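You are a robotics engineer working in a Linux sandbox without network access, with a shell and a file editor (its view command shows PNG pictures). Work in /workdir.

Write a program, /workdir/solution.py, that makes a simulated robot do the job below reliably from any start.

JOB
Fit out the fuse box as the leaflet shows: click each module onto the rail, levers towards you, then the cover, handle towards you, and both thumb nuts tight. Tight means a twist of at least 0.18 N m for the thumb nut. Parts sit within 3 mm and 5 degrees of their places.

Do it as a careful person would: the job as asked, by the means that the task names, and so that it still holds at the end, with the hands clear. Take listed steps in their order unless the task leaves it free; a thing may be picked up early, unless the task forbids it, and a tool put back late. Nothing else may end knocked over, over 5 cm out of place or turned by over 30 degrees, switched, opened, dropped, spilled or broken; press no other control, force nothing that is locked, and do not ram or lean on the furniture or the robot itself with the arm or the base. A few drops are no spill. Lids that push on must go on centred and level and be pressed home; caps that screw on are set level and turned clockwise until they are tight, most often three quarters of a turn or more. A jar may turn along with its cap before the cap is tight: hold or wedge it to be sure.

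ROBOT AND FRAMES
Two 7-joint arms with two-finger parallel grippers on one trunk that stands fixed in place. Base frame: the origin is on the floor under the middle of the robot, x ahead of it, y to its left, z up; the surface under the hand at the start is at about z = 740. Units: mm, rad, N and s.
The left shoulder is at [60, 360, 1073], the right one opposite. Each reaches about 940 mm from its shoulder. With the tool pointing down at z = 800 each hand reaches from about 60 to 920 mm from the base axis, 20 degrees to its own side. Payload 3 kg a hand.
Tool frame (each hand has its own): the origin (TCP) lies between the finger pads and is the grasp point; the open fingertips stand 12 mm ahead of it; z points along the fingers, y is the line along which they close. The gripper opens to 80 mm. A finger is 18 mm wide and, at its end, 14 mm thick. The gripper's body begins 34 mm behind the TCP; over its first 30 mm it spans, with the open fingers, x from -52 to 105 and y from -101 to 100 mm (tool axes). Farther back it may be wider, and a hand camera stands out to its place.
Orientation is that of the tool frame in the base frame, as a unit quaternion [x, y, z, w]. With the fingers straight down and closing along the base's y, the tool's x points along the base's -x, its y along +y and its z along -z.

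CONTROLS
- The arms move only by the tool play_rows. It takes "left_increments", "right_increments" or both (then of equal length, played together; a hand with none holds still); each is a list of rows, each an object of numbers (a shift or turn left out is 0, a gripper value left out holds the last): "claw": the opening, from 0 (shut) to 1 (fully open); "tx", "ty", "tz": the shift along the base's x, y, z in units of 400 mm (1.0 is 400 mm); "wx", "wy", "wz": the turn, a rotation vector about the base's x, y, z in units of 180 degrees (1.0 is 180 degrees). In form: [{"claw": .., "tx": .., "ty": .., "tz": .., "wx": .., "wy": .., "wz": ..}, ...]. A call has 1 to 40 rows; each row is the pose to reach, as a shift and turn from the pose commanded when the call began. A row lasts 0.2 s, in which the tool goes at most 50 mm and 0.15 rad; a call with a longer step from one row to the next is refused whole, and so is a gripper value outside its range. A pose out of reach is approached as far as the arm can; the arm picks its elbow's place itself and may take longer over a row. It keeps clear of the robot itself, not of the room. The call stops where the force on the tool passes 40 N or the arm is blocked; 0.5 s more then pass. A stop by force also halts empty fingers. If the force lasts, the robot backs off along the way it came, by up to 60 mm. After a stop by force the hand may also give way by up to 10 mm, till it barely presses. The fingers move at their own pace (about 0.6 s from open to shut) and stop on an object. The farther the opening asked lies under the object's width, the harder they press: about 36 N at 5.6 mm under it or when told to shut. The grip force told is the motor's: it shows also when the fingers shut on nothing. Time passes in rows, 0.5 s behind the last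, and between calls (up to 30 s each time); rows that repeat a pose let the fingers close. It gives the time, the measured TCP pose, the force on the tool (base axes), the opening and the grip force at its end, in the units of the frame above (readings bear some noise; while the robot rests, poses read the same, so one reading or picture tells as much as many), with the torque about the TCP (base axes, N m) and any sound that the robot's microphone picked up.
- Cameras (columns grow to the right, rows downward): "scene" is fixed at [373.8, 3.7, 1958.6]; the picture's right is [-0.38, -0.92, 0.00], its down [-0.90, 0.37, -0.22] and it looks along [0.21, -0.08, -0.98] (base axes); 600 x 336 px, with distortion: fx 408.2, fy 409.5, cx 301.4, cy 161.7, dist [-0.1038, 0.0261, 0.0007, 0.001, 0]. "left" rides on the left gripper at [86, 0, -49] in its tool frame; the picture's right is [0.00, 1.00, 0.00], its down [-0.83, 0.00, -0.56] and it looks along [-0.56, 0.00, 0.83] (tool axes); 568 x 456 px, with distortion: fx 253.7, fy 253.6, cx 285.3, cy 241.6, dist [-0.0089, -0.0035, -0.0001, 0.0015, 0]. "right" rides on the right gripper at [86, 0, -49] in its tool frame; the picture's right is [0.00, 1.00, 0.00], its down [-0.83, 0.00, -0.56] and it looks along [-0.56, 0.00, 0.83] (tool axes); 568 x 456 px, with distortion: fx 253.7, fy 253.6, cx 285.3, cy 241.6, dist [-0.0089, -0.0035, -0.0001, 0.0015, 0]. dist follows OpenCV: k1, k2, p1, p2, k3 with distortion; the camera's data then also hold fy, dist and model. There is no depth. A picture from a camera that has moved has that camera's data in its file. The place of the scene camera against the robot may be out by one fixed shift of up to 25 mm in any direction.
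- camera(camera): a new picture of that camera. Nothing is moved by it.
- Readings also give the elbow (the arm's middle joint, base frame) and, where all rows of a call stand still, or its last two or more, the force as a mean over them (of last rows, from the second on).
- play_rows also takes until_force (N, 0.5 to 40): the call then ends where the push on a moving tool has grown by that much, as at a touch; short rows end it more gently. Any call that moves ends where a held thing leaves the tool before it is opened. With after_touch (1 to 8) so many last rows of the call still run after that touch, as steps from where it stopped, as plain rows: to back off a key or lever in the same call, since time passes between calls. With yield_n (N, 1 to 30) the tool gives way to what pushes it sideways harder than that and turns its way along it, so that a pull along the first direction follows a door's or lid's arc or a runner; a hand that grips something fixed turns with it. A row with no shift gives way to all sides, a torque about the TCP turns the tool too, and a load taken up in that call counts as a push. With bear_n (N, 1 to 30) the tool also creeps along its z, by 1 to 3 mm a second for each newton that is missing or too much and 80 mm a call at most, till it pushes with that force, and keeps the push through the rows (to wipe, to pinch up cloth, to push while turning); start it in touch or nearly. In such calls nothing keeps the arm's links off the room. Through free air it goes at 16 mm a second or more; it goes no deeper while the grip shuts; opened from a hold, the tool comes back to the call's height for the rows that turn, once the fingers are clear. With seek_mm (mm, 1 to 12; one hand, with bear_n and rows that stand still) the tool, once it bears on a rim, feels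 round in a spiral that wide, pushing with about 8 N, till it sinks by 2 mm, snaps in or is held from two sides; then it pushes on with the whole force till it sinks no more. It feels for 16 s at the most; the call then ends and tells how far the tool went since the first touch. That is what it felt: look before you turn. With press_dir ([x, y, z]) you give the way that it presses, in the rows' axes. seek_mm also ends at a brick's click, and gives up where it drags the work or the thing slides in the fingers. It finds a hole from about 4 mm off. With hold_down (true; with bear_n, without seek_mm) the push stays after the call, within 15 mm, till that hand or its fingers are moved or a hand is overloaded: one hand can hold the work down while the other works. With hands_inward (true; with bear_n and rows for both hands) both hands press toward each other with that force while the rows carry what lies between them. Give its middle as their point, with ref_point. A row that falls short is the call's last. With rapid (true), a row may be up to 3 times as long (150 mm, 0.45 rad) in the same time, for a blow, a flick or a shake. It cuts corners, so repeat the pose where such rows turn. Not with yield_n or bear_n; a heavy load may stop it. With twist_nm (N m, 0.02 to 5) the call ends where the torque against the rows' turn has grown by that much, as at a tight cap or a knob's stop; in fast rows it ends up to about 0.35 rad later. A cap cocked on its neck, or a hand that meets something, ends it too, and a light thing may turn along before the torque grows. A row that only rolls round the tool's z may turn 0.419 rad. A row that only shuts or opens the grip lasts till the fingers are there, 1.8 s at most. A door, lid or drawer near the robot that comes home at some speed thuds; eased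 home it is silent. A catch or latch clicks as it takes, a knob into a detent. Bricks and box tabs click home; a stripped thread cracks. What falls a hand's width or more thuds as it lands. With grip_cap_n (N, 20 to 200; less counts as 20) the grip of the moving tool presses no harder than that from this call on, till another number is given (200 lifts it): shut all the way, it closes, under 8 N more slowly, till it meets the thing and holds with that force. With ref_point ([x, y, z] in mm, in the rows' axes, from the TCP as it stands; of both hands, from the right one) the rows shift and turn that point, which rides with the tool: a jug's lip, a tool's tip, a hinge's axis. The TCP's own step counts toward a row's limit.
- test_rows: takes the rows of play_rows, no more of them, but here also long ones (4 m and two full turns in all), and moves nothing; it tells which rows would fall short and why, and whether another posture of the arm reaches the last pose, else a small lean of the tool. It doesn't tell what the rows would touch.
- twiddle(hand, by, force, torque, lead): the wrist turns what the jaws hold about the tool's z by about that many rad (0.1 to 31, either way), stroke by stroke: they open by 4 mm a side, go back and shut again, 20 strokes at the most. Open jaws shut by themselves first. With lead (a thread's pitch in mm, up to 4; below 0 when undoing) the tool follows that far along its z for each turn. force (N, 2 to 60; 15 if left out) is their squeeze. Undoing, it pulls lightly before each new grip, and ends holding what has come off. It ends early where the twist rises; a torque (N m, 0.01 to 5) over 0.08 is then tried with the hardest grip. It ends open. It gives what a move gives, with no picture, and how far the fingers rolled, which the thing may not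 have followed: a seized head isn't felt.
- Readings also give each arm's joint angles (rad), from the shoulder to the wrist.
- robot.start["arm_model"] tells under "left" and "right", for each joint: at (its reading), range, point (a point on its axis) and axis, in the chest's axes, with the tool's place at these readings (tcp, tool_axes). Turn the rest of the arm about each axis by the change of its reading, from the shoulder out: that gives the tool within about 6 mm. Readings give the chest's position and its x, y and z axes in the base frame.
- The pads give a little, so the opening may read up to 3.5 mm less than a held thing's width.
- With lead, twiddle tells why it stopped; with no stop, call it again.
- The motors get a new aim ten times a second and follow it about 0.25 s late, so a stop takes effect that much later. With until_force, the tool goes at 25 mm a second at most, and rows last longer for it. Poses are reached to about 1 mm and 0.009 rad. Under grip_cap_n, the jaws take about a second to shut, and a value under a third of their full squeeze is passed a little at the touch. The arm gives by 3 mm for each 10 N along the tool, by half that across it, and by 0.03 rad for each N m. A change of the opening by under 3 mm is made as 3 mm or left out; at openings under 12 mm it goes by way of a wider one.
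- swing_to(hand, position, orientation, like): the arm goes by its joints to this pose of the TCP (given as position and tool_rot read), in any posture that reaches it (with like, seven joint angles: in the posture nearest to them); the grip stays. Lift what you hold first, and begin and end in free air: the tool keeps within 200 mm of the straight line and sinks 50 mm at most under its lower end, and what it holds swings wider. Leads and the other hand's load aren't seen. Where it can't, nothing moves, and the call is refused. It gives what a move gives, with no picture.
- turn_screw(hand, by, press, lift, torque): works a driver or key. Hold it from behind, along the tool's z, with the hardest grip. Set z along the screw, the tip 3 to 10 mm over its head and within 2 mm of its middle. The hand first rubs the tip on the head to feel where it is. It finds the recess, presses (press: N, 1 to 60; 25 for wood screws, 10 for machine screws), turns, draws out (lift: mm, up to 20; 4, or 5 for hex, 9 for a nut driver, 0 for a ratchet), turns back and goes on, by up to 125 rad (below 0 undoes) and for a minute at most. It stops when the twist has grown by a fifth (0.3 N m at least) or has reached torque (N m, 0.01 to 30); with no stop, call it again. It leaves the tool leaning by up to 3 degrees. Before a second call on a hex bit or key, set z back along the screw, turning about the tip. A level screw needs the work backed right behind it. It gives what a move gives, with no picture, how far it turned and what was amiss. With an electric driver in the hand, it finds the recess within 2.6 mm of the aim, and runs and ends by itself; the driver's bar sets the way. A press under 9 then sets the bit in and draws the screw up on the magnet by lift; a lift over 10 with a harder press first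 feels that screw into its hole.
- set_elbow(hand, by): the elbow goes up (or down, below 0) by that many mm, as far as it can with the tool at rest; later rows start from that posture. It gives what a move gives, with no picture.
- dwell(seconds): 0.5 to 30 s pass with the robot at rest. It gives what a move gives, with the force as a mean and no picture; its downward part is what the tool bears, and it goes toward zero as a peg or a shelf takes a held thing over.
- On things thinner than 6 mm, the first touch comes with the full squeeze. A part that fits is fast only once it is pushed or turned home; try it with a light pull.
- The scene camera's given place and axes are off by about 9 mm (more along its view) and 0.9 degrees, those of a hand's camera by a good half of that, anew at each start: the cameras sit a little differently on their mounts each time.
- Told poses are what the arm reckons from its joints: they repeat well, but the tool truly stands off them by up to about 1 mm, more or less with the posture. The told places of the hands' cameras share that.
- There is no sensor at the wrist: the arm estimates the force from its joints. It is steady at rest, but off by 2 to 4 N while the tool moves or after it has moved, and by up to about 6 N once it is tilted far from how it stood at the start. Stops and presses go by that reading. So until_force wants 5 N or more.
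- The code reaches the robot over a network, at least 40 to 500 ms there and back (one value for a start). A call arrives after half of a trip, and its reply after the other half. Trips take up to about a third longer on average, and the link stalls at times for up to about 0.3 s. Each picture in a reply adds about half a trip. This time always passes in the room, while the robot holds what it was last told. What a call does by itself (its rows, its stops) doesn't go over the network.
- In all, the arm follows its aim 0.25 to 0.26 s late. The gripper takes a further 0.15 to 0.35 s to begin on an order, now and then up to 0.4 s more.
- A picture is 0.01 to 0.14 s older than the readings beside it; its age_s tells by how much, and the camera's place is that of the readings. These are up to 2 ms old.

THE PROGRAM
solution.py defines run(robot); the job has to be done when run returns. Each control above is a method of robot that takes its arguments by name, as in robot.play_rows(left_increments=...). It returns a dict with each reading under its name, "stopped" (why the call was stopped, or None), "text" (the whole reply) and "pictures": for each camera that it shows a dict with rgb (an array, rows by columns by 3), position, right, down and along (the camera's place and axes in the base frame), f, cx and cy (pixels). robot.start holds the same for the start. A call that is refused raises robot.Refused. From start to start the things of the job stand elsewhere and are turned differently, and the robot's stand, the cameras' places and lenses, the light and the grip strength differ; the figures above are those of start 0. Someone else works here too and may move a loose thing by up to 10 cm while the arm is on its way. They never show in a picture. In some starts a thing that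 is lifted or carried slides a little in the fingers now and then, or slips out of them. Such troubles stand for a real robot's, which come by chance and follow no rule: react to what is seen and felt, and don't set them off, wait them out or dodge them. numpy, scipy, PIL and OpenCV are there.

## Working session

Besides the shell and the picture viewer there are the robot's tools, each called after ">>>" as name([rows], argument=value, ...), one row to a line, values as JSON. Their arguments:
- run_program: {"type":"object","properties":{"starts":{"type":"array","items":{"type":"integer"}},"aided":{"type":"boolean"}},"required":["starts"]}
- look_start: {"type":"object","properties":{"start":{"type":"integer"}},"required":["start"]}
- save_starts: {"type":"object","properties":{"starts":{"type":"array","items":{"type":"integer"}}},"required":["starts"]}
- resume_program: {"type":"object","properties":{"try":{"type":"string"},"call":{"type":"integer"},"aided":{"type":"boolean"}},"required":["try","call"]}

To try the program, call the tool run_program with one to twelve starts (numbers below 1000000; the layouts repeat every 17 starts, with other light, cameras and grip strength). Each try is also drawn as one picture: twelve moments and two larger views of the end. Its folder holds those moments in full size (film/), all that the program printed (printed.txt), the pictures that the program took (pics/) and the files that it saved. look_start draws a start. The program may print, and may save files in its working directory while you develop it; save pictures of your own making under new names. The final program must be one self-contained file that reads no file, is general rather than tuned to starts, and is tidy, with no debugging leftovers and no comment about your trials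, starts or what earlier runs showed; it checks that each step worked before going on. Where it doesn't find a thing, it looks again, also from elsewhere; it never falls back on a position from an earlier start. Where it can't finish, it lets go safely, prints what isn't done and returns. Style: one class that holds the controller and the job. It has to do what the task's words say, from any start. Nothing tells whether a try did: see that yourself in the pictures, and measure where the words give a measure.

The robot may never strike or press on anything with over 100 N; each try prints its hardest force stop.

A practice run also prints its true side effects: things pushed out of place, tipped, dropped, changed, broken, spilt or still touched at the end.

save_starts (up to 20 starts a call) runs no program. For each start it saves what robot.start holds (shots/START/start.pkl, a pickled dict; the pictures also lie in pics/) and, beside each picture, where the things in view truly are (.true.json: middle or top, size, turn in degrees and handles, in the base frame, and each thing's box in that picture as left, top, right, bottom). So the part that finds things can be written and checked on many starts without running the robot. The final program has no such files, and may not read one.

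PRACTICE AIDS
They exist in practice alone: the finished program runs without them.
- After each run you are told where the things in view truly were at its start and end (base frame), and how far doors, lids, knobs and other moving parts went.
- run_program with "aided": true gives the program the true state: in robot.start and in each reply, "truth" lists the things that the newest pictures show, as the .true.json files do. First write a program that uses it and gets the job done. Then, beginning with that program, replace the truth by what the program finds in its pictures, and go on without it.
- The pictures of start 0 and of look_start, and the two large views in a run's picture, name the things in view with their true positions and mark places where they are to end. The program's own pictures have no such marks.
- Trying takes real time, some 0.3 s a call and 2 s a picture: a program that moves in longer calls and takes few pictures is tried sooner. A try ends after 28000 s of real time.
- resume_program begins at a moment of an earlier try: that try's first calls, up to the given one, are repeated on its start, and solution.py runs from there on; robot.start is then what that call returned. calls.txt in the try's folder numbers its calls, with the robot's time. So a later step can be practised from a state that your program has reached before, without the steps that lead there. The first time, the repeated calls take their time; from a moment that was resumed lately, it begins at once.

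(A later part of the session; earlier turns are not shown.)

```bash
cd /workdir; sed -n 1,400p src/c_job.py
```

```text
    def look(self):
        picture = self.order("camera", camera=self.hand)["pictures"][self.hand]
        view = self.view_of(self.hand, picture, self.readings)
        if DEBUG: dump(self, view)
        return view

    def tour(self, variation):
        """Views of the whole bench from both hands, taken up to this far from the usual stations."""
        views = []
        for hand in sorted(SIDE, key=lambda hand: hand != self.hand):
            self.use(hand)
            for x, y, z, yaw, lean in STATIONS[hand]:
                dx, dy, dz = self.random.uniform(-variation, variation, 3)
                self.travel(pose(x - abs(dx), y + dy, z - abs(dz), yaw, 180 + lean), claw=80)
                views.append(self.look())
        return views

    def note_fitted(self):
        self.where.update({name: self.where["case"] @ at for name, at in self.fitted.items()})

    def find_case(self, views):
        """Looks for the case as it is now, with all that has been fitted in it; returns whether it is there."""
        noted = [self.where["case"]] if "case" in self.where else []
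        self.where = {name: at for name, at in self.where.items() if name not in ("case", *self.fitted)}
        MODELS["assembly"] = assembly_model(self.fitted) if self.fitted else MODELS["case"]
        if not self.search("assembly", views, noted):
            return False
        self.where["case"] = self.where.pop("assembly")
        self.note_fitted()
        return True

    def identify(self, views, levels):
        """Keeps what still lies where it was noted and searches these views for all the rest:
        first what is large or colourful, then the pockets of the holder, last what is plain."""
        if not self.find_case(views):
            return
        for name in [name for name in self.where if name not in ("case", *self.fitted)]:
            self.search(name, views, [self.where[name]], levels=())
        holder_known = "holder" in self.where
        for name in ("leaflet", "holder", "cover", "purple", "blue", "orange", "yellow", "green", "red"):
            if name not in self.where:
                self.search(name, views, levels=levels if name in HOMES else (0,))
        if not holder_known:
            self.search("holder", views)
        for heights in ((), levels):
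            for name in ("red", "grey", *HOMES):
                if name not in self.where:
                    self.search(name, views, levels=heights)

    def survey(self, needed):
        """Looks the bench over, again and from elsewhere until the needed things are found."""
        for attempt in range(3):
            views = self.tour(30 * attempt)
            first = self.bench is None
            if first:
                self.learn_bench(views)
                if not self.calibrate(views):
                    self.bench, self.mount = None, {}
                    continue
            for levels in ((0,), (6, 20, 35), (50, 68, 85)):
                self.identify(views, levels)
                if first and levels == (0,):
                    self.refine_mounts(views)
                if self.where.keys() >= set(needed):
                    self.unsure = False
                    return True
            if attempt == 0:  # one part may have been taken for another
                self.where = {name: at for name, at in self.where.items() if name in (*self.fitted, "case", "leaflet")}
        return False

    def slides(self, view):
        """Poses to which the held part may have slid and swung along the pads, as the picture's edges suggest."""
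        name, held = self.load.name, inv(self.load.grip)
        ridges, last_pixel = edge_maps(view.image), np.array(view.image.shape[1::-1]) - 1
        shifts = np.mgrid[-12:12.1:1.2, :1, -5:20:1.2].reshape(3, -1).T
        to_camera = inv(self.eye(view)) @ view.tool
        swing = 110 / norm(carry(held, MODELS[name].corners), axis=1).max()
        found = []
        for pitch in swing * np.arange(-13, 14):
            self.where[name] = view.tool @ pose(pitch=pitch) @ held
            edges = self.match_edges(view, name, 2)
            if edges:
                seen = carry(to_camera, carry(pose(pitch=pitch) @ held, edges.points) + shifts[:, None])
                u, v = np.clip(np.rint(project(view.lens, seen)), 0, last_pixel).astype(int).T
                ways = np.rint(np.arctan2(*edges.across.T[::-1]) / np.pi * len(ridges)).astype(int) % len(ridges)
                scores = (ridges[ways[:, None], v, u] - 0.4).sum(0)
                found += [(scores[i], np.r_[shifts[i], pitch / swing]) for i in np.argsort(-scores)[:12]]
        picks = []
        for _, slide in sorted(found, key=lambda each: -each[0]):
            if len(picks) < 10 and all(norm(slide - other) > 3 for other in picks):
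                picks.append(slide)
        return [view.tool @ pose(*slide[:3], pitch=slide[3] * swing) @ held for slide in picks]

    def measure_grip(self, view):
        """Finds how the held part sits in the fingers. A slide has to fit clearly better than none."""
        name, axes = self.load.name, view.tool[:3, :3]
        expected, trials = self.where[name], []
        for count, rough in enumerate([expected, expected, *self.slides(view)]):
            slack = 2 if count else 0.4
            self.where[name] = rough
            self.fit([view], {name: (rough, axes, [slack, 0.4, slack, 0.005, slack / 40, 0.005])}, (5, 3, 2))
            edges = self.match_edges(view, name, 2)
            if edges:
                score = np.sum(np.exp(-edges.miss ** 2) - 0.25) - 5 * np.log1p(misfit(name, expected, self.where[name]))
                trials.append((score, support([edges]), self.where[name]))
        score, edges, self.where[name] = max(trials, key=lambda trial: trial[0], default=(0, 0, expected))
        if DEBUG: print("    grip", name, round(edges, 2), [round(t[0]) for t in trials], offset(inv(view.tool) @ self.where[name], inv(view.tool) @ expected) * [1, 1, 1, 57, 57, 57])
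        if edges < 0.35:
            self.where[name] = expected
            raise Setback(f"the {name} isn't seen in the fingers")
        self.load.grip = inv(self.where[name]) @ view.tool

    def measure_case(self, view):
        """Finds the case, by its own edges and those of the modules on its rail, as this very view shows it."""
        expected = self.where["case"]
        prior = levelled(nudged(expected, (TABLE - expected[2, 3]) * UP)), np.eye(3), [1, 1, 0.5, 0.001, 0.001, 0.004]
        pieces = {"case": np.eye(4), **{name: at for name, at in self.fitted.items() if name in MODULES}}
        for span in (4, 3, 2):
            matches = [m for name in pieces for m in [self.match_edges(view, name, span)] if m]
            for m in matches:
                m.name, m.points = "case", carry(pieces[m.name], m.points)
            self.adjust(matches, {"case": prior}, span / 4)
            self.note_fitted()
        if DEBUG: print("    case", round(support(matches), 2), sum(m.bold.sum() for m in matches), self.where["case"][:3, 3], round(heading(self.where["case"][:3, 0]), 2))
        if support(matches) < (0.3 if "cover" in self.fitted else 0.5):
            self.where["case"] = expected
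            self.note_fitted()
            raise Setback("the case isn't where it was")

    # ------------------------------------------------------------------------- moving

    def order(self, control, **arguments):
        """Calls one of the robot's controls and keeps its readings. A refusal counts as a stop."""
        try:
            reply = getattr(self.robot, control)(**arguments)
        except self.robot.Refused as refusal:
            reply = {**self.robot.dwell(seconds=0.5), "stopped": str(refusal)}
        self.readings = {**self.readings, **reply}
        if self.load:
            self.where[self.load.name] = self.tool() @ inv(self.load.grip)
        return self.readings

    def reading(self, name):
        return np.asarray(self.readings[f"{self.hand}_{name}"], float)

    def tool(self):
        return frame(Rotation.from_quat(self.reading("tool_rot")).as_matrix(), self.reading("position"))

    def rows(self, poses, start, claw=None):
        """The arguments that make the hand at work go from a start through these poses."""
        units = [400] * 3 + [np.pi] * 3
        rows = [dict(zip(("tx", "ty", "tz", "wx", "wy", "wz"), (offset(at, start) / units).tolist())) for at in poses]
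        return {self.hand + "_increments": [row if claw is None else {**row, "claw": claw / 80} for row in rows]}

    def holding(self):
        return -5 < self.reading("grip_width") - self.load.width < 4

    def check_load(self):
        if self.load and not self.holding():
            raise Setback(f"the {self.load.name} has slipped out")

    def check_arrival(self, end, stopped):
        if stopped or norm(offset(self.tool(), end)[:3]) > 20:
            raise Setback(f"the {self.hand} hand didn't get through: {stopped or 'out of reach'}")

    def play(self, poses, claw=None, **options):
        """Takes the tool through these poses, one for each row. Returns why it was stopped, if it was."""
        start = self.tool()
        for first in range(0, len(poses), 40):
            stopped = self.order("play_rows", **self.rows(poses[first:first + 40], start, claw), **options)["stopped"]
            if DEBUG: trace_move(self, poses[min(first + 39, len(poses) - 1)], options)
            self.check_load()
            if stopped:
                return stopped
            start = poses[min(first + 40, len(poses)) - 1]
        return None

    def move(self, *stops, claw=None, step=45):
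        """Goes through free air, straight from stop to stop."""
        stopped = self.play(course([self.tool(), *stops], min(step, 35) if self.load else step, 0.14), claw)
        self.check_arrival(stops[-1], stopped)

    def headroom(self, tool):
        """How far the hand at this pose, and its load, stay from the things known and from the bench's clutter."""
        bodies = [(hand_model(80), tool)]
        if self.load:
            bodies.append((MODELS[self.load.name], tool @ inv(self.load.grip)))
        others = self.others(self.load and self.load.name)
        return min(min(self.room(model, at, others)[0], underside(model, at) - TABLE - 85) for model, at in bodies)

    def swing(self, end, angles, splits=3):
        """Goes by the joints to a pose with these joint angles. Goes in two legs where the robot
        declines to do it in one, and by a higher way where the direct one is close."""
        arm, line = self.arms[self.hand], np.linspace(self.reading("joint angles"), angles, 13)
        tools = linkage(arm, line)[0]
        room = np.array([self.headroom(tool) for tool in tools])
        if room.min() < min(room[0], room[-1], 20) - 5:
            by_way_of = nudged(tools[room.argmin()], 70 * UP - 40 * AHEAD)
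            (there,), (strain,) = solve_arm(arm, by_way_of, line[[room.argmin()]])
            if DEBUG: print("    via", room.round(), by_way_of[:3, 3], strain)
            if splits and np.isfinite(strain):
                self.swing(by_way_of, there, splits - 1)
                return self.swing(end, angles, splits - 1)
            if room.min() < min(room[0], room[-1], 0):
                raise Setback(f"there is no free way for the {self.hand} hand")
        stopped = self.order("swing_to", hand=self.hand, position=end[:3, 3].tolist(), like=angles.tolist(),
                             orientation=Rotation.from_matrix(end[:3, :3]).as_quat().tolist())["stopped"]
        if DEBUG: trace_move(self, end, f"swing {angles} got {self.reading('joint angles')} {stopped or ''}")
        self.check_load()
        if stopped and splits and np.abs(self.reading("joint angles") - line[0]).max() < 0.03:
            self.swing(tools[6], line[6], splits - 1)
            return self.swing(end, angles, splits - 1)
        self.check_arrival(end, stopped)

    def travel(self, *stops, claw=None):
        """Goes up, across and down to the first of these poses, in a posture that leads on to the others."""
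        start, top = self.tool(), raised(stops[0])
        if raised(start)[2, 3] > start[2, 3] + 10 or claw and abs(claw - self.reading("grip_width")) > 2:
            self.play(course([start, raised(start)], 35, 0.14), claw)
        try:
            angles, strain = joints_along(self.arms[self.hand], [top, *stops])
            if np.isfinite(strain):
                self.swing(top, angles)
            if np.isinf(strain) or len(stops) > 1 and not self.within_reach(*stops):
                raise Setback(f"the {self.hand} hand can't reach there")
        except Setback:
            if not self.load or self.holding():
                self.shunned += [(self.hand, at) for at in stops]
            raise
        if top[2, 3] > stops[0][2, 3] + 1:
            self.move(stops[0])

    def feel_to(self, *stops, step=5):
        """Goes slowly from stop to stop, or to a touch on the way; returns how far short it ends."""
        for _ in range(5):
            before = self.tool()
            stopped = self.play(course([before, *stops], step, 0.05), until_force=8)
            short, stops = norm(offset(stops[-1], self.tool())[:3]), stops[-1:]
            if not stopped or short < 1 or norm(offset(self.tool(), before)[:3]) < 1.5:
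                break
        return short

    def jaws(self, opening):
        self.play([self.tool()] * 2, opening)

    def use(self, hand):
        """Makes this the hand at work, after the other one has gone aside."""
        if self.hand not in (None, hand):
            self.park()
        self.hand = hand

    def park(self):
        self.travel(pose(400, 560 * SIDE[self.hand], 1050, pitch=180), claw=80)

    def within_reach(self, *stops):
        """Whether the arm, as it stands, can go straight along these poses."""
        text = self.robot.test_rows(**self.rows(course([self.tool(), *stops], 45, 0.14)[-40:], self.tool()))["text"]
        if DEBUG and "short" in text: print("    test_rows:", [line[:300] for line in text.split("\n") if "short" in line])
        return "fall short" not in text

    # ----------------------------------------------------------------------- planning

    def others(self, name):
        return [other for other in self.where if other != name]

    def loose(self, name):
        return [other for other in self.others(name) if other in HOMES and other not in self.fitted]

    def rest_places(self, name):
        """Poses in which a part could be put down on the bench: away from other things, and well within reach."""
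        spots = np.mgrid[330:720:30, -520:521:40, TABLE:TABLE + 1].reshape(3, -1).T
        room = np.full(len(spots), 140.0)
        for other in self.others(name):
            local = carry(inv(self.where[other]), spots)
            outside = local - np.clip(local, *MODELS[other].bounds)
            room = np.minimum(room, norm(outside[:, np.abs(self.where[other][2, :3]) < 0.9], axis=1))
        merit = room - norm((spots[:, :2] - [500, 0]) * [1, 0.5], axis=1) / 4 - 1000 * ~self.on_bench(spots, 70)
        places = []
        for _ in range(9):
            spot = spots[merit.argmax()]
            merit[norm(spots - spot, axis=1) < 85] = -np.inf
            for rest, yaw in itertools.product(MODELS[name].rests[:5], range(0, 360, 45)):
                at = pose(yaw=yaw) @ rest
                places.append(nudged(at, spot - middle(name, at) * [1, 1, 0] - lowest(name, at) * UP))
        return places

    def clearance(self, name, at, grasp):
        """How much room the other things leave the hand to take or leave a part at this pose."""
        tool, others = at @ grasp.grip, self.others(name)
        top, back, _ = (at[:3, 3] - tool[:3, 3] for at in approach(tool))
        way_in = [top, back + 40 * UP, back, back / 2, 0 * back]
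        return min(self.room(hand_model(grasp.opening, berth=3), tool, others, way_in).min(),
                   self.room(hand_model(grasp.width, berth=3), tool, others, np.outer((0, 15, 45), UP)).min())

    def awkwardness(self, hand, tools):
        """The effort of these tool poses, and more for those that are like one that didn't work out."""
        return effort(hand, tools) + sum(6 * similar(tools, at) for which, at in self.shunned if which == hand)

    def hold_costs(self, places, holds):
        """The tool pose and the cost of each hold (columns) at each place of a part (rows), on a bare bench."""
        hands = np.array([hand for hand, _ in holds])
        openings = np.array([grasp.opening for _, grasp in holds])
        tools = places[:, None] @ np.array([grasp.grip for _, grasp in holds])
        cost = np.tile([grasp.toll + 0.1 * (hand != self.hand) for hand, grasp in holds], (len(places), 1))
        for hand in SIDE:
            cost[:, hands == hand] += self.awkwardness(hand, tools[:, hands == hand])
        for opening in set(openings):
            same = openings == opening
            cost[:, same] += tightness(underside(hand_model(opening, berth=3), tools[:, same]) - TABLE)
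        return tools, cost

    def route(self, name, direct):
        """Plans how a part gets home, if need be by way of the bench and the other hand. Returns the
        first leg: the hand, its grasp and the pose to take the part to. None if there is no way."""
        if not self.load and self.room(MODELS[name], self.where[name], self.loose(name), [10 * UP, 30 * UP]).min() < -2:
            return None
        homes = [self.where["case"] @ HOMES[name] @ turn for turn in ALIKE[name]]
        places = np.array([self.where[name], *homes, *self.rest_places(name)])
        is_home = (np.arange(len(places)) > 0) & (np.arange(len(places)) <= len(homes))
        holds = [(self.hand, self.load)] if self.load else []
        holds += itertools.product(SIDE, grasps_of(name))
        hands = np.array([hand for hand, _ in holds])
        tools, cost = self.hold_costs(places, holds)
        cost += norm(places[:, :2, 3] - homes[0][:2, 3], axis=1)[:, None] / 2000
        cost[is_home] += np.where([grasp.final for _, grasp in holds], (lean_of(tools[is_home]) / 10) ** 2, np.inf)
        weighed, tested = set(), set()
        if self.on_stud(name):
            cost[0] += np.where([grasp.final for _, grasp in holds], 0, np.inf)
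        if self.load:
            cost[0], cost[0, 0] = np.inf, 0
            weighed, tested = {(0, 0)}, {(0, 0)}
        for _ in range(3000):
            chain = cheapest_chain(cost, is_home, direct)
            if chain is None or len(tested) > 100:
                break
            fresh = set(chain) - weighed
            for place, hold in fresh:
                if place > len(homes) and self.room(MODELS[name], places[place], self.others(name))[0] < 15:
                    cost[place] = np.inf
                cost[place, hold] += tightness(self.clearance(name, places[place], holds[hold][1]))
            weighed |= fresh
            if fresh:
                continue
            untested = set(chain) - tested
            for place, hold in untested:
                strain = joints_along(self.arms[hands[hold]], approach(tools[place, hold]))[1]
                cost[similar(tools, tools[place, hold]) & (hands == hands[hold])] += min(max(strain - 0.5, 0), 3)
                cost[place, hold] += 0 if np.isfinite(strain) else np.inf
            tested |= untested
            if not untested:
                if DEBUG: trace_plan(self, name, chain, places, holds, tools, cost, (len(weighed), len(tested)))
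                place, hold = chain[1]
                return Record(hand=holds[hold][0], grasp=holds[hold][1], place=places[place],
                              turn=ALIKE[name][place - 1] if is_home[place] else None)
        return None

    def presses(self, name):
        """Hands and tool poses with which the fingertips can press on a part that lies flat, the easiest first."""
        at, fingers = self.where[name], hand_model(12, berth=3)
        tools = [pose(*carry(at, spot), yaw, 180 + lean) @ pose(9 * np.sign(lean), 0, -12)
                 for spot, facing in SPOTS[name] if at[2, :3] @ facing > 0.85
                 for yaw in range(0, 360, 20) for lean in range(-60, 61, 15)]
        ways = [(self.awkwardness(hand, tool), hand, tool) for hand in SIDE for tool in tools]
        ways.sort(key=lambda way: way[0])
        return [(hand, tool) for cost, hand, tool in ways if np.isfinite(cost) and underside(fingers, tool) > TABLE + 3
                and self.room(fingers, tool, self.others(name), np.outer((0, 30, 80, 160), UP)).min() > 2]

    def best_to_take(self, name, shifts, tolls):
        """Which of these shifts, each with its toll, brings a part to where it is easiest to take."""
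        places = shifted(self.where[name], shifts)
        holds = list(itertools.product(SIDE, grasps_of(name)))
        cost = self.hold_costs(places, holds)[1] + tolls[:, None]
        best, least = None, np.inf
        for place, hold in zip(*np.unravel_index(np.argsort(cost, None)[:8000], cost.shape)):
            if cost[place, hold] >= least:
                break
            total = cost[place, hold] + tightness(self.clearance(name, places[place], holds[hold][1]) - 6)
            if total < least:
                best, least = place, total
        return best

    def drags(self, name):
        """Plans a path on which a part slides to where it can be taken. Returns ways to begin it, the
        longest first: the hand, its pose with the fingertips on the part, and the shifts to go through."""
        at, others, presses = self.where[name], self.others(name), self.presses(name)[:40]
        cells = 20.0 * np.mgrid[-13:14, -13:14, :1].reshape(3, -1).T
        gaps = np.array([self.room(MODELS[name], at, [other], cells) for other in others])
        free = (gaps > np.minimum(gaps[:, [len(cells) // 2]], 3) - 0.5).all(0)
        free &= self.on_bench(middle(name, at) + cells, 50)
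        free[len(cells) // 2] = True
        cells, room = cells[free], gaps.min(0)[free].clip(0)
        start = norm(cells, axis=1).argmin()
        serves = np.array([np.isfinite(effort(hand, shifted(tool, cells)))
                           & (self.room(hand_model(12, berth=3), tool, others, cells) > 2) for hand, tool in presses])
        steps = norm(cells[:, None] - cells, axis=2)
        lengths, before = dijkstra(steps * (steps < 30) * (1 + 5 / (room + 2)) * np.where(serves.any(0), 1, 5),
                                   indices=start, return_predecessors=True)
        path = [self.best_to_take(name, cells, np.where(lengths > 0, lengths / 60, np.inf))]
        if path[0] is None:
```

```bash
cd /workdir; sed -n 400,740p src/c_job.py; cat src/debug.py
```

```text
        if path[0] is None:
            return []
        while before[path[0]] != start:
            path.insert(0, before[path[0]])
        ways = [(*press, cells[path[:np.cumprod(serve[path]).sum()]]) for press, serve in zip(presses, serves)]
        return sorted((way for way in ways if len(way[2])), key=lambda way: -len(way[2]))

    # ----------------------------------------------------------------------- handling

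    def lies_as_noted(self, name):
        """Looks at a part from where the hand is and notes its pose anew; returns whether that is about the same."""
        noted = self.where[name]
        if not self.search(name, [self.look()], [noted], middle(name, noted), {0, round(lowest(name, noted) - TABLE)}):
            raise Setback(f"the {name} isn't where it was")
        moved = misfit(name, noted, self.where[name])
        self.unsure |= moved > 25
        return moved < 8

    def pick(self, name, grasp):
        """Closes in on a part, looking twice, and lifts it. Leaves it alone if it doesn't lie as planned."""
        self.travel(*approach(self.where[name] @ grasp.grip), claw=grasp.opening)
        if not self.lies_as_noted(name):
            return
        self.move(self.where[name] @ grasp.grip @ pose(z=-45), step=30)
        if not self.lies_as_noted(name):
            return
        at = self.where[name] @ grasp.grip
        if self.feel_to(at @ pose(z=-35), at) > 3:
            self.shunned.append((self.hand, at))
            raise Setback(f"something is in the way of the {name}")
        self.jaws(0)
        x, _, z, _, pitch, _ = offset(inv(at) @ self.tool(), np.eye(4))
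        self.load = Record(**{**vars(grasp), "name": name, "grip": grasp.grip @ pose(x, 0, z, pitch=np.degrees(pitch))})
        if not self.holding():
            self.shunned.append((self.hand, at))
            raise Setback(f"the fingers have missed the {name}")
        if self.on_stud(name):
            self.unscrew()
        self.play(course([self.tool(), nudged(self.tool(), 30 * UP)], 8, 0.1))
        self.move(raised(self.tool()))

    def let_go(self):
        """Opens the fingers and draws them back."""
        opening, self.load = self.load.opening, None
        self.jaws(opening)
        self.move(nudged(self.tool() @ pose(z=-45), 8 * UP), step=15)

    def set_down(self, place):
        """Stands the held part on the bench, unless it turns out to sit otherwise in the fingers."""
        name, planned = self.load.name, place @ self.load.grip
        self.travel(nudged(planned, 40 * UP), planned)
        self.measure_grip(self.look())
        at, fingers = place @ self.load.grip, hand_model(self.load.opening, berth=3)
        if misfit(name, place, planned @ inv(self.load.grip)) > 6 and underside(fingers, at) < TABLE:
            return
        self.feel_to(nudged(at, 25 * UP), nudged(at, -12 * UP), step=2.5)
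        if self.tool()[2, 3] > at[2, 3] + 6:
            self.shunned.append((self.hand, at))
            raise Setback(f"something is in the way where the {name} was to stand")
        self.let_go()
        self.where[name] = place

    def lay_down(self):
        """Lowers the held part, just as it hangs, onto a free spot of the bench."""
        name = self.load.name
        spot = max((middle(name, at) for at in self.rest_places(name)), key=lambda spot: spot[1] * SIDE[self.hand] > 0)
        self.travel(nudged(raised(self.tool()), (spot - middle(name, self.where[name])) * [1, 1, 0]))
        self.feel_to(nudged(self.tool(), (TABLE - self.tool()[2, 3]) * UP))
        self.let_go()
        self.unsure = True

    def drag(self, name):
        """Slides a part under the fingertips towards where it can be taken. Returns whether there was a way to try."""
        for hand, tool, shifts in self.drags(name)[:12]:
            stops = [raised(tool), tool, *shifted(tool, shifts)]
            if np.isinf(joints_along(self.arms[hand], stops)[1]):
                continue
            self.use(hand)
            if DEBUG: print("  drag", name, hand, tool[:3, 3], "lean", lean_of(tool), posture(hand, tool), shifts[:, :2].tolist())
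            held = inv(self.where[name]) @ tool
            self.travel(*stops, claw=12)
            if self.lies_as_noted(name):
                tool = self.where[name] @ held
                self.move(nudged(tool, 20 * UP), step=30)
                self.feel_to(nudged(tool, -6 * UP), step=2.5)
                path = course(shifted(self.tool(), [0 * UP, *shifts]), 8, 0.1)
                self.play([self.tool()] * 3 + path, bear_n=8, press_dir=[0, 0, -1])
                self.move(nudged(self.tool(), 25 * UP), step=8)
                self.move(raised(self.tool()), claw=80)
                self.where[name] = nudged(self.where[name], shifts[-1])
                self.lies_as_noted(name)
            return True
        return False

    # ------------------------------------------------------------------------ fitting

    def aim(self, turn, shift):
        """The tool pose at which the held part stands that far, in the case's axes, from its home."""
        return self.where["case"] @ pose(*shift) @ HOMES[self.load.name] @ turn @ self.load.grip

    def line_up(self, turn, shift):
        """Brings the held part to that offset from its home, measuring it and the case in one picture."""
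        for _ in range(3):
            self.move(self.aim(turn, shift), step=15)
            view = self.look()
            self.measure_grip(view)
            self.measure_case(view)
            if misfit(self.load.name, self.where[self.load.name], self.aim(turn, shift) @ inv(self.load.grip)) < 4:
                return

    def has_slid(self):
        """Whether a new picture fails to show the held part where it was last measured."""
        edges = self.match_edges(self.look(), self.load.name, 2)
        if DEBUG: print("    still", edges and round(support([edges]), 2))
        return edges is None or support([edges]) < 0.42

    def press_home(self, seat):
        """Presses the held module down in small steps, holding the hand over its seat. Returns whether it clicked."""
        strain = np.zeros(6)
        for _ in range(18):
            depth = self.tool()[2, 3] - seat[2, 3]
            target = nudged(seat, (depth - 3) * UP)
            stopped = self.play([target] * 2)
            clicked = "snap" in self.readings["text"]
            if stopped:
                return clicked
            strain += offset(target, self.tool())
            if clicked or depth > 5 and self.reading("force")[2] > 26:
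                break
        if DEBUG: print("    pressed", round(self.tool()[2, 3] - seat[2, 3], 2), clicked)
        strain *= np.clip((self.reading("force")[2] + 1) / max(1.6 * -strain[2], 1), 0, 1)  # never so far as to pull
        self.play([nudged(self.tool(), -strain[:3], -strain[3:])] * 2)
        return clicked

    def click_in(self, name, turn):
        """Brings the held module down beside its neighbour, closes up to it and clicks it onto the rail."""
        beside = [MODULES[other][0] - MODULES[name][0] for other in self.fitted]
        aside = 2.5 * (any(-40 < y < 0 for y in beside) - any(0 < y < 40 for y in beside))
        self.travel(self.aim(turn, (0, aside, 90)), self.aim(turn, (0, 0, 0)))
        for attempt, forward in enumerate((0, 0, -0.8, 0.8)):
            self.line_up(turn, (0, aside, 90))
            free = self.feel_to(self.aim(turn, (0, aside, 82)), self.aim(turn, (0, aside, 14))) < 4
            if free and (attempt > 1 or not self.has_slid()):
                self.move(self.aim(turn, (forward, 0, 12)), self.aim(turn, (forward, 0, 8)), step=3)
                if self.press_home(self.aim(turn, (forward, 0, 0))):
                    return
            self.move(nudged(self.tool(), 12 * UP), step=4)
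        raise Setback(f"the {name} doesn't click in")

    def put_on(self, turn):
        """Lowers the held cover over the modules and the studs."""
        self.travel(self.aim(turn, (0, 0, 70)), self.aim(turn, (0, 0, 0)))
        for attempt in range(4):
            self.line_up(turn, (0, 0, 45))
            seat = self.aim(turn, (0, 0, 0))
            if self.feel_to(nudged(seat, 38 * UP), nudged(seat, -3 * UP), step=2.5) > 5:
                self.play([self.tool()] * 10, bear_n=10, **({"seek_mm": 3} if attempt else {"yield_n": 2}))
            if DEBUG: print("    cover depth", round(self.tool()[2, 3] - seat[2, 3], 2))
            if self.tool()[2, 3] - seat[2, 3] < 2:
                self.play([nudged(self.tool(), 0.5 * max(self.reading("force")[2] - 2, 0) * UP)] * 2)
                return
            self.move(nudged(self.tool(), 20 * UP), step=5)
        raise Setback("the cover doesn't go on")

    def twiddle(self, turn, torque):
        """Turns the nut between the fingers by that many rad; returns why that ended early, if it did."""
        pitch = 1 if turn > 0 else -1
        stopped = self.order("twiddle", hand=self.hand, by=turn, force=15, torque=torque, lead=pitch)["stopped"]
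        if DEBUG: trace_move(self, self.tool(), "twiddle")
        if self.reading("grip_width") < self.load.width / 2:
            raise Setback(f"the {self.load.name} is no longer between the fingers")
        return stopped or ""

    def on_stud(self, name):
        """Whether this is a nut that stands on its stud."""
        x, y, z = (inv(self.where["case"] @ HOMES[name]) @ self.where[name])[:3, 3]
        return name in NUTS and np.hypot(x, y) < 4 and -4 < z < 9

    def unscrew(self):
        """Undoes the nut between the fingers until it comes off its stud."""
        for _ in range(9):
            if self.twiddle(-7, 2 * NUT_TORQUE) and self.holding():
                return
        raise Setback(f"the {self.load.name} doesn't come off its stud")

    def run_down(self):
        """Turns the nut until it is tight. If that happens within its first turns, it has only jammed."""
        for turns in range(9):
            if "torque asked for" in self.twiddle(7, NUT_TORQUE):
                if turns < 3:
                    raise Setback(f"the {self.load.name} has jammed")
                return
        raise Setback(f"the {self.load.name} doesn't get tight")

    def screw_on(self, name, turn):
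        """Sets the held nut on its stud and screws it tight."""
        self.travel(self.aim(turn, (0, 0, 45)), self.aim(turn, (0, 0, 0)))
        for attempt in range(4):
            self.line_up(turn, (0, 0, 22))
            seat = self.aim(turn, (0, 0, 0))
            self.feel_to(nudged(seat, 16 * UP), nudged(seat, 3 * UP), step=2)
            self.play([self.tool()] * 6, **({"bear_n": 10, "seek_mm": 3} if attempt > 1 else {"bear_n": 6}))
            if DEBUG: print("    nut depth", round(self.tool()[2, 3] - seat[2, 3], 2))
            if self.tool()[2, 3] - seat[2, 3] < 9:
                return self.run_down()
            self.move(nudged(self.tool(), 12 * UP), step=4)
        raise Setback(f"the {name} doesn't go onto its stud")

    def install(self, name, turn):
        """Fits the held part in the way of its kind."""
        if name in MODULES:
            self.click_in(name, turn)
        elif name in NUTS:
            self.screw_on(name, turn)
        else:
            self.put_on(turn)

    def astray(self, name, turn):
        """How far the middle of a part is from where it belongs."""
        return norm(middle(name, self.where[name]) - middle(name, self.where["case"] @ HOMES[name] @ turn))

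    def inspect(self, name, turn):
        """Lets go of the part just fitted and checks in a picture that it sits in its place."""
        self.let_go()
        view = self.look()
        self.measure_case(view)
        self.where[name] = home = self.where["case"] @ HOMES[name] @ turn
        matches = self.fit([view], {name: (home, np.eye(3), [1, 1, 0.5, 0.01, 0.01, 0.01])}, (6, 4, 3, 2))
        if DEBUG: print("    seated", name, matches and np.mean(matches[0].miss < matches[0].allowed).round(2), offset(self.where[name], home) * [1, 1, 1, 57, 57, 57])
        if not matches or np.mean(matches[0].miss < matches[0].allowed) < 0.68 or self.astray(name, turn) > 2.3:
            raise Setback(f"the {name} isn't seen in its place")

    # ------------------------------------------------------------------------ the job

    def back_off(self):
        """After a setback: gets the hand up into free air, with its load if it still has one."""
        for _ in range(3):
            if self.load and not self.holding():
                self.load = None
            back = self.tool() if self.load else self.tool() @ pose(z=-40)
            try:
                return self.move(back, raised(back), step=15)
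            except Setback as trouble:
                print(f"Setback: {trouble}.")

    def bring(self, name, only_aside=False):
        """Takes a part home, leg by leg, or only out of the way. Returns whether that is done."""
        direct, setbacks, drags = not only_aside, 0, 0
        installed = None  # the turn with which the part has just been fitted
        for _ in range(30):
            if setbacks > 7 or self.readings["time_s"] > TIME_LIMIT:
                break
            try:
                known = not self.unsure and {"case", name} <= set(self.where)
                if not (known or self.load or self.survey(["case", name])):
                    return False
                if installed is not None and self.astray(name, installed) < 2.6:
                    self.fitted[name] = HOMES[name] @ installed
                    self.note_fitted()
                    return True
                leg, installed = self.route(name, direct), None
                if leg is None and self.load:
                    self.lay_down()
                elif leg is None:
                    drags += 1
                    if drags > 6 or not self.drag(name):
                        return False
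                elif not self.load:
                    self.use(leg.hand)
                    self.pick(name, leg.grasp)
                elif leg.turn is not None:
                    self.install(name, leg.turn)
                    installed = leg.turn
                    self.inspect(name, installed)
                else:
                    self.set_down(leg.place)
                    if only_aside and not self.load:
                        return True
                    direct = direct or not self.load
            except Setback as trouble:
                print(f"Setback: {trouble}.")
                self.back_off()
                self.unsure, setbacks, direct = True, setbacks + 1, not (self.load or only_aside)
        return False

    def fit_part(self, name):
        """Brings a part home; where there is no way to it, clears away loose parts that lie close by."""
        cleared = set()
        while not self.bring(name):
            self.unsure = True
            if self.load or name not in self.where:
                return False
            gaps = {other: self.room(MODELS[name], self.where[name], [other])[0]
                    for other in self.loose(name) if other not in cleared}
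            if min(gaps.values(), default=np.inf) > 80:
                return False
            nearest = min(gaps, key=gaps.get)
            cleared.add(nearest)
            if not self.bring(nearest, only_aside=True) and self.load:
                return False
        return True

    def persist(self, step):
        """Takes a step again after a setback, three times at the most."""
        for _ in range(3):
            try:
                return step()
            except Setback as trouble:
                print(f"Setback: {trouble}.")
                self.back_off()

    def begin(self):
        """Gets the hands out of each other's way and looks for all the parts."""
        for hand in SIDE:
            self.use(hand)
        self.survey(["case", *HOMES])

    def finish(self):
        """Puts down what is still held and takes the hand clear."""
        if self.load:
            self.lay_down()
        self.park()

    def run(self):
        self.persist(self.begin)
        for name in HOMES:
            if DEBUG: print("==", name, self.readings["time_s"])
            if not (self.fit_part(name) or self.fit_part(name)):
                break
        self.persist(self.finish)
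        missing = [name for name in HOMES if name not in self.fitted]
        print(f"Not fitted: {', '.join(missing)}." if missing else "The fuse box is fitted out.")


def run(robot):
    FuseBoxJob(robot).run()


DEBUG = 1
TIME_LIMIT = 2300
import pickle as _pickle, time as _time
np.set_printoptions(precision=2, suppress=True, linewidth=200)
_n = [0]


def dump(job, view):
    _n[0] += 1
    lens = {k: v for k, v in view.lens.items() if k != "rgb"}
    png = cv2.imencode(".png", np.asarray(view.lens["rgb"]))[1]
    state = {k: v for k, v in job.readings.items() if k.startswith(("left", "right", "time"))}
    _pickle.dump(dict(lens=lens, png=png, hand=view.hand, state=state, where=dict(job.where), mount=dict(job.mount), bench=job.bench,
                      bench_colour=job.bench_colour, load=job.load and dict(vars(job.load)), fitted=dict(job.fitted), truth=job.readings.get("truth")),
                 open(f"v{_n[0]:03d}.pkl", "wb"))
    print(f"  [v{_n[0]:03d}]", view.hand, view.tool[:3, 3], "t", job.readings["time_s"], "cpu", round(_time.process_time()))


def trace_move(job, target, options):
    r = job.readings
    extra = [l[:160] for l in r["text"].split("\n") if not l.startswith(("left_", "right_", "chest", "time_s", "truth", "stops so far", "left joints", "right joints"))]
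    miss = offset(job.tool(), target) * [1, 1, 1, 57.3, 57.3, 57.3]
    print("      >", job.hand[0], target[:3, 3].round(1), "miss", miss.round(1), "F", job.reading("force"), "w", job.reading("grip_width"), options or "", *extra)


def trace_plan(job, name, chain, places, holds, tools, cost, count):
    print("  plan", name, "weighed", count, "cpu", round(_time.process_time()))
    for place, hold in chain:
        hand, g = holds[hold]
        t = tools[place, hold]
        print("     ", place, hand, "part", places[place][:3, 3].round(), places[place][2, :3].round(1), "grip", g.grip[:3, 3].round(1), "w", g.width, "lean", round(float(lean_of(t))),
              "yaw", round(heading(t[:3, 1]) - 90), "posture", np.round(posture(hand, t)), "cost", round(cost[place, hold], 2))
```

```bash
cd /workdir; sed -n 635,700p runs/019_start111/printed.txt | cut -c1-260; echo ......; sed -n 1237,1320p runs/019_start116/printed.txt | cut -c1-330
```

```text
== grey 657.7
  plan grey weighed (6, 6) cpu 101
      0 left part [854. 294. 758.] [ 0. -1.  0.] grip [-36.   -2.9  23. ] w 46 lean 13 yaw -6 posture [643.  29.  41.] cost 1.6
      138 left part [ 510. -198.  758.] [ 0. -1.  0.] grip [-36.   -2.9  23. ] w 46 lean 13 yaw 0 posture [577.  27. 118.] cost 1.5
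      138 right part [ 510. -198.  758.] [ 0. -1.  0.] grip [ 0.  -1.8 64. ] w 45 lean 52 yaw 90 posture [550.  73.  22.] cost 1.22
      122 right part [ 510. -160.  740.] [0. 0. 1.] grip [ 0.  -1.8 64. ] w 45 lean 38 yaw 90 posture [ 415.   37. -100.] cost 0.71
      122 right part [ 510. -160.  740.] [0. 0. 1.] grip [ 0.  0. 61.] w 45 lean 0 yaw 90 posture [410.  21. -21.] cost 0.14
      1 right part [ 781. -161.  759.] [-0.  0.  1.] grip [ 0.  0. 61.] w 45 lean 0 yaw 90 posture [661.  53. -29.] cost 0.0
      > r [ 780.9 -298.8  920. ] miss [-0.3  0.5  0.1  0.   0.   0. ] F [ 0.2 -1.7 -1. ] w 79.5 
      > r [ 400. -560. 1050.] miss [-0.2 -0.1  0.3  0.1 -0.2 -0.1] F [ 1.1 -2.1  0. ] w 79.5 swing [-0.53 -0.44 -0.    2.58 -0.    1.   -0.53] got [-0.5  -0.45 -0.03  2.58 -0.01  1.   -0.52] 
      > l [ 400.3  559.5 1049.8] miss [-0.1  0.   0.1  0.   0.   0. ] F [ 0.   0.7 -0.2] w 58.6 
      > l [810.3 321.5 920. ] miss [-0.2  0.2  0.4  0.   0.   0.3] F [-0.7  0.   0.4] w 58.6 swing [ 0.05  0.68 -0.    1.54  0.02  0.7  -0.07] got [ 0.04  0.68  0.01  1.54  0.    0.7  -0.06] 
  [v087] left [810.1 321.7 920.4] t 669.0 cpu 102
    found grey 0.89 0.55 [854.2 293.9 757.5] [ 0. -1. -0.] -6 of 1
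      > l [810.7 321.6 804.3] miss [-0.2 -0.5  0.4 -0.2 -0.1 -0.4] F [-0.9  0.8  0.5] w 58.6 
  [v088] left [810.5 321.1 804.7] t 671.0 cpu 102
    found grey 0.9 0.3 [855.1 293.9 757.6] [-0.  1.  0.] 174 of 1
      > l [810.5 321.1 920. ] miss [ 0.1  0.9 -0.8  0.   0.   0. ] F [0.  0.7 0.3] w 79.5 
      > l [ 480.  400. 1000.] miss [ 0.6  0.   0.  -0.1 -0.   0. ] F [-0.5  0.9 -0.1] w 79.5 swing [-0.09 -0.19  0.    2.45 -0.02  1.06 -0.08] got [-0.04 -0.19 -0.04  2.44 -0.03  1.06 -0.07] 
  [v089] left [ 480.6  400.  1000. ] t 676.0 cpu 102
      > l [ 740.  380. 1000.] miss [ 0.3  0.  -0.1  0.1  0.3  0.1] F [-1.6  0.9 -0.5] w 79.5 swing [-0.03  0.52 -0.    1.5  -0.    1.21 -0.03] got [-0.01  0.53 -0.02  1.49  0.01  1.22 -0.03] 
  [v090] left [740.3 380.  999.9] t 679.6 cpu 102
      > l [ 720.  120. 1000.] miss [-0.2 -0.3  0.1  0.2  0.3  0.1] F [-0.4  1.4 -0.4] w 79.5 swing [ 0.34  0.6  -0.    1.38  0.03  1.25  0.33] got [0.33 0.6  0.01 1.37 0.02 1.26 0.34] 
  [v091] left [ 719.8  119.7 1000.1] t 681.3 cpu 102
      > l [620.  60. 980.] miss [-0.4  0.3  0.2 -0.  -0.1  0.1] F [ 0.2  1.9 -0.7] w 79.5 swing [ 0.72  0.34 -0.29  1.88  0.34  0.91  1.64] got [ 0.68  0.34 -0.25  1.88  0.32  0.91  1.66] 
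  [v092] left [619.6  60.3 980.2] t 684.2 cpu 102
      > l [ 480.   80. 1000.] miss [-0.4  0.5  0.2  0.1 -0.1 -0. ] F [-0.3  0.3  0.5] w 79.5 swing [0.54 0.08 0.   2.13 0.15 1.17 0.47] got [ 0.63  0.07 -0.09  2.13  0.15  1.16  0.47] 
  [v093] left [ 479.6   80.5 1000.2] t 686.9 cpu 103
      > l [620. 100. 980.] miss [-0.4  0.  -0.4 -0.   0.1  0. ] F [-0.3  1.2  0.3] w 79.5 swing [ 0.47  0.34 -0.    1.84 -0.18  1.05 -1.  ] got [ 0.43  0.34  0.04  1.84 -0.2   1.05 -0.99] 
  [v094] left [619.6 100.  979.6] t 690.0 cpu 103
      > l [620. 400. 980.] miss [-0.7  0.8  0.3 -0.1  0.1  0.2] F [-1.6  0.8  0.8] w 79.5 swing [-0.07  0.15  0.    2.13  0.    0.86 -1.64] got [-0.07  0.14 -0.01  2.13  0.    0.87 -1.64] 
  [v095] left [619.3 400.8 980.3] t 692.0 cpu 103
      > l [ 400.  560. 1050.] miss [-0.4  0.6  0.2 -0.1 -0.2  0.1] F [-1.   0.1  0.1] w 79.5 swing [-0.53 -0.45 -0.    2.58 -0.    1.   -0.53] got [-0.49 -0.45 -0.04  2.58 -0.02  1.   -0.52] 
      > r [ 480. -520. 1000.] miss [-0.7 -0.3 -0.3  0.1 -0.1 -0.2] F [ 0.1 -1.4 -0.9] w 79.5 swing [-0.34 -0.11 -0.    2.36 -0.07  1.05 -0.31] got [-0.34 -0.12 -0.    2.37 -0.07  1.05 -0.3 ] 
  [v096] right [ 479.3 -520.3  999.7] t 696.8 cpu 103
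      > r [ 730. -500. 1000.] miss [-0.4 -0.3  0.6  0.   0.   0.2] F [ 0.5 -1.9 -0.5] w 79.5 swing [-0.2   0.54  0.    1.48 -0.02  1.22 -0.19] got [-0.2   0.53  0.    1.48 -0.02  1.22 -0.2 ] 
  [v097] right [ 729.6 -500.3 1000.6] t 699.3 cpu 103
      > r [ 720. -200. 1000.] miss [ 0.3 -0.6 -0.8  0.   0.   0.2] F [-1.1 -2.  -0.5] w 79.5 swing [ 0.23  0.52 -0.    1.51  0.02  1.2   0.22] got [0.22 0.52 0.01 1.51 0.02 1.2  0.22] 
  [v098] right [ 720.3 -200.6  999.2] t 701.9 cpu 103
      > r [ 620. -140.  980.] miss [ 0.5  0.  -0.7  0.1 -0.1  0.2] F [ 0.6 -1.4 -1. ] w 79.5 swing [ 0.48  0.25 -0.15  2.    0.27  0.89  1.56] got [ 0.42  0.25 -0.09  2.    0.25  0.88  1.57] 
  [v099] right [ 620.5 -140.   979.3] t 705.6 cpu 103
      > r [ 480. -160. 1000.] miss [-0.4  0.1 -0.2  0.  -0.1  0. ] F [-0.2 -2.1 -1. ] w 79.5 swing [ 0.41 -0.02 -0.    2.25  0.11  1.16  0.35] got [ 0.39 -0.03  0.02  2.26  0.11  1.15  0.35] 
  [v100] right [ 479.6 -159.9  999.8] t 708.3 cpu 103
      > r [ 620. -170.  980.] miss [ 0.4  0.2 -0.1  0.1 -0.1  0.3] F [ 0.1  0.1 -0.5] w 79.5 swing [ 0.37  0.26 -0.    1.96 -0.19  0.99 -1.09] got [ 0.32  0.26  0.05  1.96 -0.21  0.99 -1.08] 
  [v101] right [ 620.4 -169.8  979.9] t 711.4 cpu 103
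      > r [ 620. -480.  980.] miss [ 0.  -0.7 -0.1 -0.   0.2  0. ] F [ 0.6 -0.7 -1. ] w 79.5 swing [-0.21  0.18  0.    2.09 -0.    0.88 -1.78] got [-0.21  0.18 -0.01  2.09  0.    0.88 -1.78] 
  [v102] right [ 620.  -480.7  979.9] t 713.4 cpu 104
    found assembly 0.83 0.62 [ 780.8 -205.4  740. ] [ 0. -0.  1.] 0 of 1
    found leaflet 0.92 0.23 [ 976.3 -215.2  740. ] [-0.5   0.    0.87] -1 of 1
    found cover 0.94 0.72 [ 853.9 -627.3  740.1] [0. 0. 1.] -30 of 1
    found red 0.9 0.46 [822.9  49.5 747.1] [0. 0. 1.] -1 of 1
    found holder 0.66 0.75 [765.8 125.3 739.7] [ 0. -0.  1.] -1 of 2
    found first nut 0.96 0.5 [ 672.2 -480.7  740. ] [-0.  0.  1.] 171 of 1
    found second nut 0.96 0.4 [ 705.9 -536.3  740. ] [-0.  0.  1.] -77 of 1
    found grey 0.85 0.58 [853.8 293.6 757.6] [ 0. -1.  0.] -6 of 1
  plan grey weighed (6, 6) cpu 115
      0 left part [854. 294. 758.] [ 0. -1.  0.] grip [-36.   -2.9  23. ] w 46 lean 13 yaw -6 posture [642.  29.  41.] cost 1.6
      138 left part [ 510. -198.  758.] [ 0. -1.  0.] grip [-36.   -2.9  23. ] w 46 lean 13 yaw 0 posture [577.  27. 118.] cost 1.5
      138 right part [ 510. -198.  758.] [ 0. -1.  0.] grip [ 0.  -1.8 64. ] w 45 lean 52 yaw 90 posture [550.  73.  22.] cost 1.22
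      122 right part [ 510. -160.  740.] [0. 0. 1.] grip [ 0.  -1.8 64. ] w 45 lean 38 yaw 90 posture [ 415.   37. -100.] cost 0.71
      122 right part [ 510. -160.  740.] [0. 0. 1.] grip [ 0.  0. 61.] w 45 lean 0 yaw 90 posture [410.  21. -21.] cost 0.14
      1 right part [ 781. -160.  759.] [ 0. -0.  1.] grip [ 0.  0. 61.] w 45 lean 0 yaw 90 posture [662.  53. -29.] cost 0.0
      > r [ 400. -560. 1050.] miss [-0.6  0.5 -0.2  0.2  0.   0.1] F [ 0.4 -0.4 -0.9] w 79.5 swing [-0.53 -0.44 -0.    2.58 -0.    1.   -0.53] got [-0.53 -0.45 -0.01  2.58  0.    1.   -0.53] 
      > l [ 399.6  560.5 1050.4] miss [ 0.2  0.1 -0.1  0.   0.   0. ] F [-1.2  1.   1.9] w 58.6 
      > l [810.2 321.1 920. ] miss [ 0.1 -0.7  0.3  0.3  0.  -0.1] F [-1.3  2.1  1.6] w 58.6 swing [ 0.05  0.68 -0.    1.54  0.02  0.7  -0.06] got [ 0.04  0.68  0.02  1.54 -0.01  0.7  -0.05] 
  [v103] left [810.3 320.4 920.3] t 732.0 cpu 116
......
== second nut 1697.2
  plan second nut weighed (2, 2) cpu 202
      0 right part [ 532. -341.  740.] [-0. -0.  1.] grip [ 0.   0.  14.7] w 25 lean 0 yaw -202 posture [ 400.   13. -111.] cost 0.26
      8 right part [ 781. -203.  809.] [-0.  0.  1.] grip [ 0.   0.  14.7] w 25 lean 0 yaw -60 posture [650.  51. 117.] cost 0.1
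      > l [778.1  77.8 920. ] miss [ 0.3 -1.2 -0.5 -0.   0.1 -0. ] F [ 1.7 -0.5 -0.4] w 79.6 
      > l [ 400.  560. 1050.] miss [ 0.1 -0.1  0.8  0.   0.2  0. ] F [2.  0.5 2.3] w 79.6 swing [-0.53 -0.45 -0.    2.58 -0.    1.   -0.53] got [-0.53 -0.44  0.    2.58 -0.    1.01 -0.53] 
      > r [ 399.9 -560.4 1050. ] miss [0.1 0.1 0.1 0.  0.  0. ] F [-1.  -0.3 -0.7] w 40.1 
      > r [ 532.1 -340.9  920. ] miss [-0.3  0.1 -0.1  0.   0.1  0.3] F [-0.2 -0.6  0.1] w 40.1 swing [ 0.04  0.02  0.    2.48 -0.    0.64 -2.72] got [-0.01  0.02  0.05  2.48 -0.    0.64 -2.72] 
  [v188] right [ 531.8 -340.8  919.9] t 1710.0 cpu 203
    found second nut 0.92 0.24 [ 532.4 -340.6  740.1] [ 0. -0.  1.] 68 of 1
      > r [ 532.4 -340.6  799.8] miss [ 0.  -0.3  0.7 -0.1 -0.1 -0.3] F [ 0.2 -0.9  1.5] w 40.1 
  [v189] right [ 532.4 -340.9  800.5] t 1712.8 cpu 203
    found second nut 0.94 0.17 [ 531.9 -340.4  740.1] [-0.  0.  1.] 69 of 1
      > r [ 531.9 -340.4  754.8] miss [ 0.4 -0.  -0.1 -0.1 -0.1 -0.2] F [-1.  -0.9 -0.2] w 40.1 {'until_force': 8}
      > r [ 532.3 -340.4  754.7] miss [-0.2 -0.1 -0.2 -0.  -0.1  0.5] F [-0.5 -0.2 -0.1] w 23.8 
      > r [ 532.1 -340.5  784.5] miss [ 0.   0.5 -0.1  0.3  0.4  0. ] F [ 0.2 -0.4 -2.4] w 23.8 
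      > r [ 532.1 -340.   920. ] miss [-0.3 -0.5  0.  -0.1  0.   0. ] F [-0.4  0.1 -0.8] w 23.8 
  plan second nut weighed (10, 2) cpu 203
      0 right part [ 531. -340.  906.] [-0.  0.  1.] grip [-0.  -0.3 14.4] w 25 lean 0 yaw -201 posture [ 389.   37. -112.] cost 0.0
      9 right part [ 781. -203.  809.] [-0.  0.  1.] grip [-0.  -0.3 14.4] w 25 lean 0 yaw -30 posture [651.  51.  87.] cost 0.01
      > r [ 780.2 -203.1  920. ] miss [-0.2 -0.5  0.1 -0.   0.1  0.1] F [ 1.1  1.1 -3.1] w 23.8 swing [ 0.21  0.75 -0.    1.34  0.    1.05  0.73] got [ 0.23  0.75 -0.02  1.35  0.02  1.05  0.72] 
      > r [ 780.2 -203.1  868.3] miss [-0.   0.9  0.3  0.  -0.1  0.1] F [-0.7  0.5 -0.6] w 23.8 
      > r [ 780.2 -203.1  845.3] miss [-0.  -0.7  0.2 -0.   0.1 -0.4] F [-1.1 -0.2 -0.3] w 23.8 
  [v190] right [ 780.2 -203.8  845.5] t 1730.2 cpu 204
    grip second nut 0.91 [30, 30, 30, 27, 1, 28, -12, 2, -11, -6, -14, -9] [-0.24  0.14 -0.18  0.01  0.01  0.  ]
    case 0.76 127 [780.96 -63.26 739.82] -0.09
      > r [ 780.3 -203.1  825.6] miss [ 0.4 -0.2  4.1 -0.1 -0.  -0.1] F [ 0.6 -1.  -0.4] w 23.8 {'until_force': 8} stopped in row 10 (right hand): the force on the tool changed by as much as was asked; the commanded pose now lies on the row's line, as far along as the tool g
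      > r [ 780.3 -203.1  825.6] miss [ 0.4 -0.3  4.1 -0.2 -0.1 -0.1] F [ 0.1 -2.3  6.1] w 23.8 {'until_force': 8}
      > r [ 780.7 -203.4  829.7] miss [ 0.   0.   0.   0.1  0.1 -0. ] F [-1.5 -2.6  7.9] w 23.5 {'bear_n': 6}
    nut depth 7.1
      > r [ 780.2 -202.6  828.5] miss [0. 0. 0. 0. 0. 0.] F [-0.4 -1.9  0.6] w 37.7 twiddle fingers rolled: 6.999 strokes: 3
      > r [ 780.1 -203.5  825.5] miss [0. 0. 0. 0. 0. 0.] F [ 0.4 -1.4 -1.1] w 37.7 twiddle fingers rolled: 6.999 strokes: 4
      > r [ 780.3 -203.4  823.9] miss [0. 0. 0. 0. 0. 0.] F [-0.5 -0.6  0.3] w 37.7 twiddle fingers rolled: 6.999 strokes: 4
      > r [ 780.7 -203.3  822.1] miss [0. 0. 0. 0. 0. 0.] F [ 0.  -1.2 -1.6] w 37.1 twiddle fingers rolled: 6.999 strokes: 4
      > r [ 779.9 -204.3  821.8] miss [0. 0. 0. 0. 0. 0.] F [ 0.2 -3.   1.9] w 57.5 twiddle fingers rolled: 5.794 strokes: 6 stopped: the twist at the wrist rose to the torque asked for
      > r [ 779.9 -204.3  821.8] miss [-0.2  1.1  0.   0.   0.   0. ] F [ 0.5 -0.3  0.5] w 39.4 
      > r [ 778.9 -203.9  874.8] miss [-0.  -0.  -0.2  0.   0.   0. ] F [-0.9 -0.4 -1.6] w 39.4 
  [v191] right [ 778.9 -203.9  874.6] t 1926.3 cpu 205
    case 0.91 256 [780.49 -63.09 740.44] -0.07
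    seated second nut 0.83 [ 0.39 -0.02  0.3  -0.   -0.08  0.  ]
      > r [ 778.9 -203.9  920. ] miss [ 0.   0.2 -0.4  0.   0.   0. ] F [ 0.2 -1.   0.4] w 79.6 
      > r [ 400. -560. 1050.] miss [-0.3 -0.2  0.2 -0.   0.   0.2] F [-1.  -0.1  0.2] w 79.6 swing [-0.53 -0.45 -0.    2.58 -0.    1.   -0.53] got [-0.52 -0.45 -0.02  2.58 -0.01  1.   -0.53] 
The fuse box is fitted out.
```

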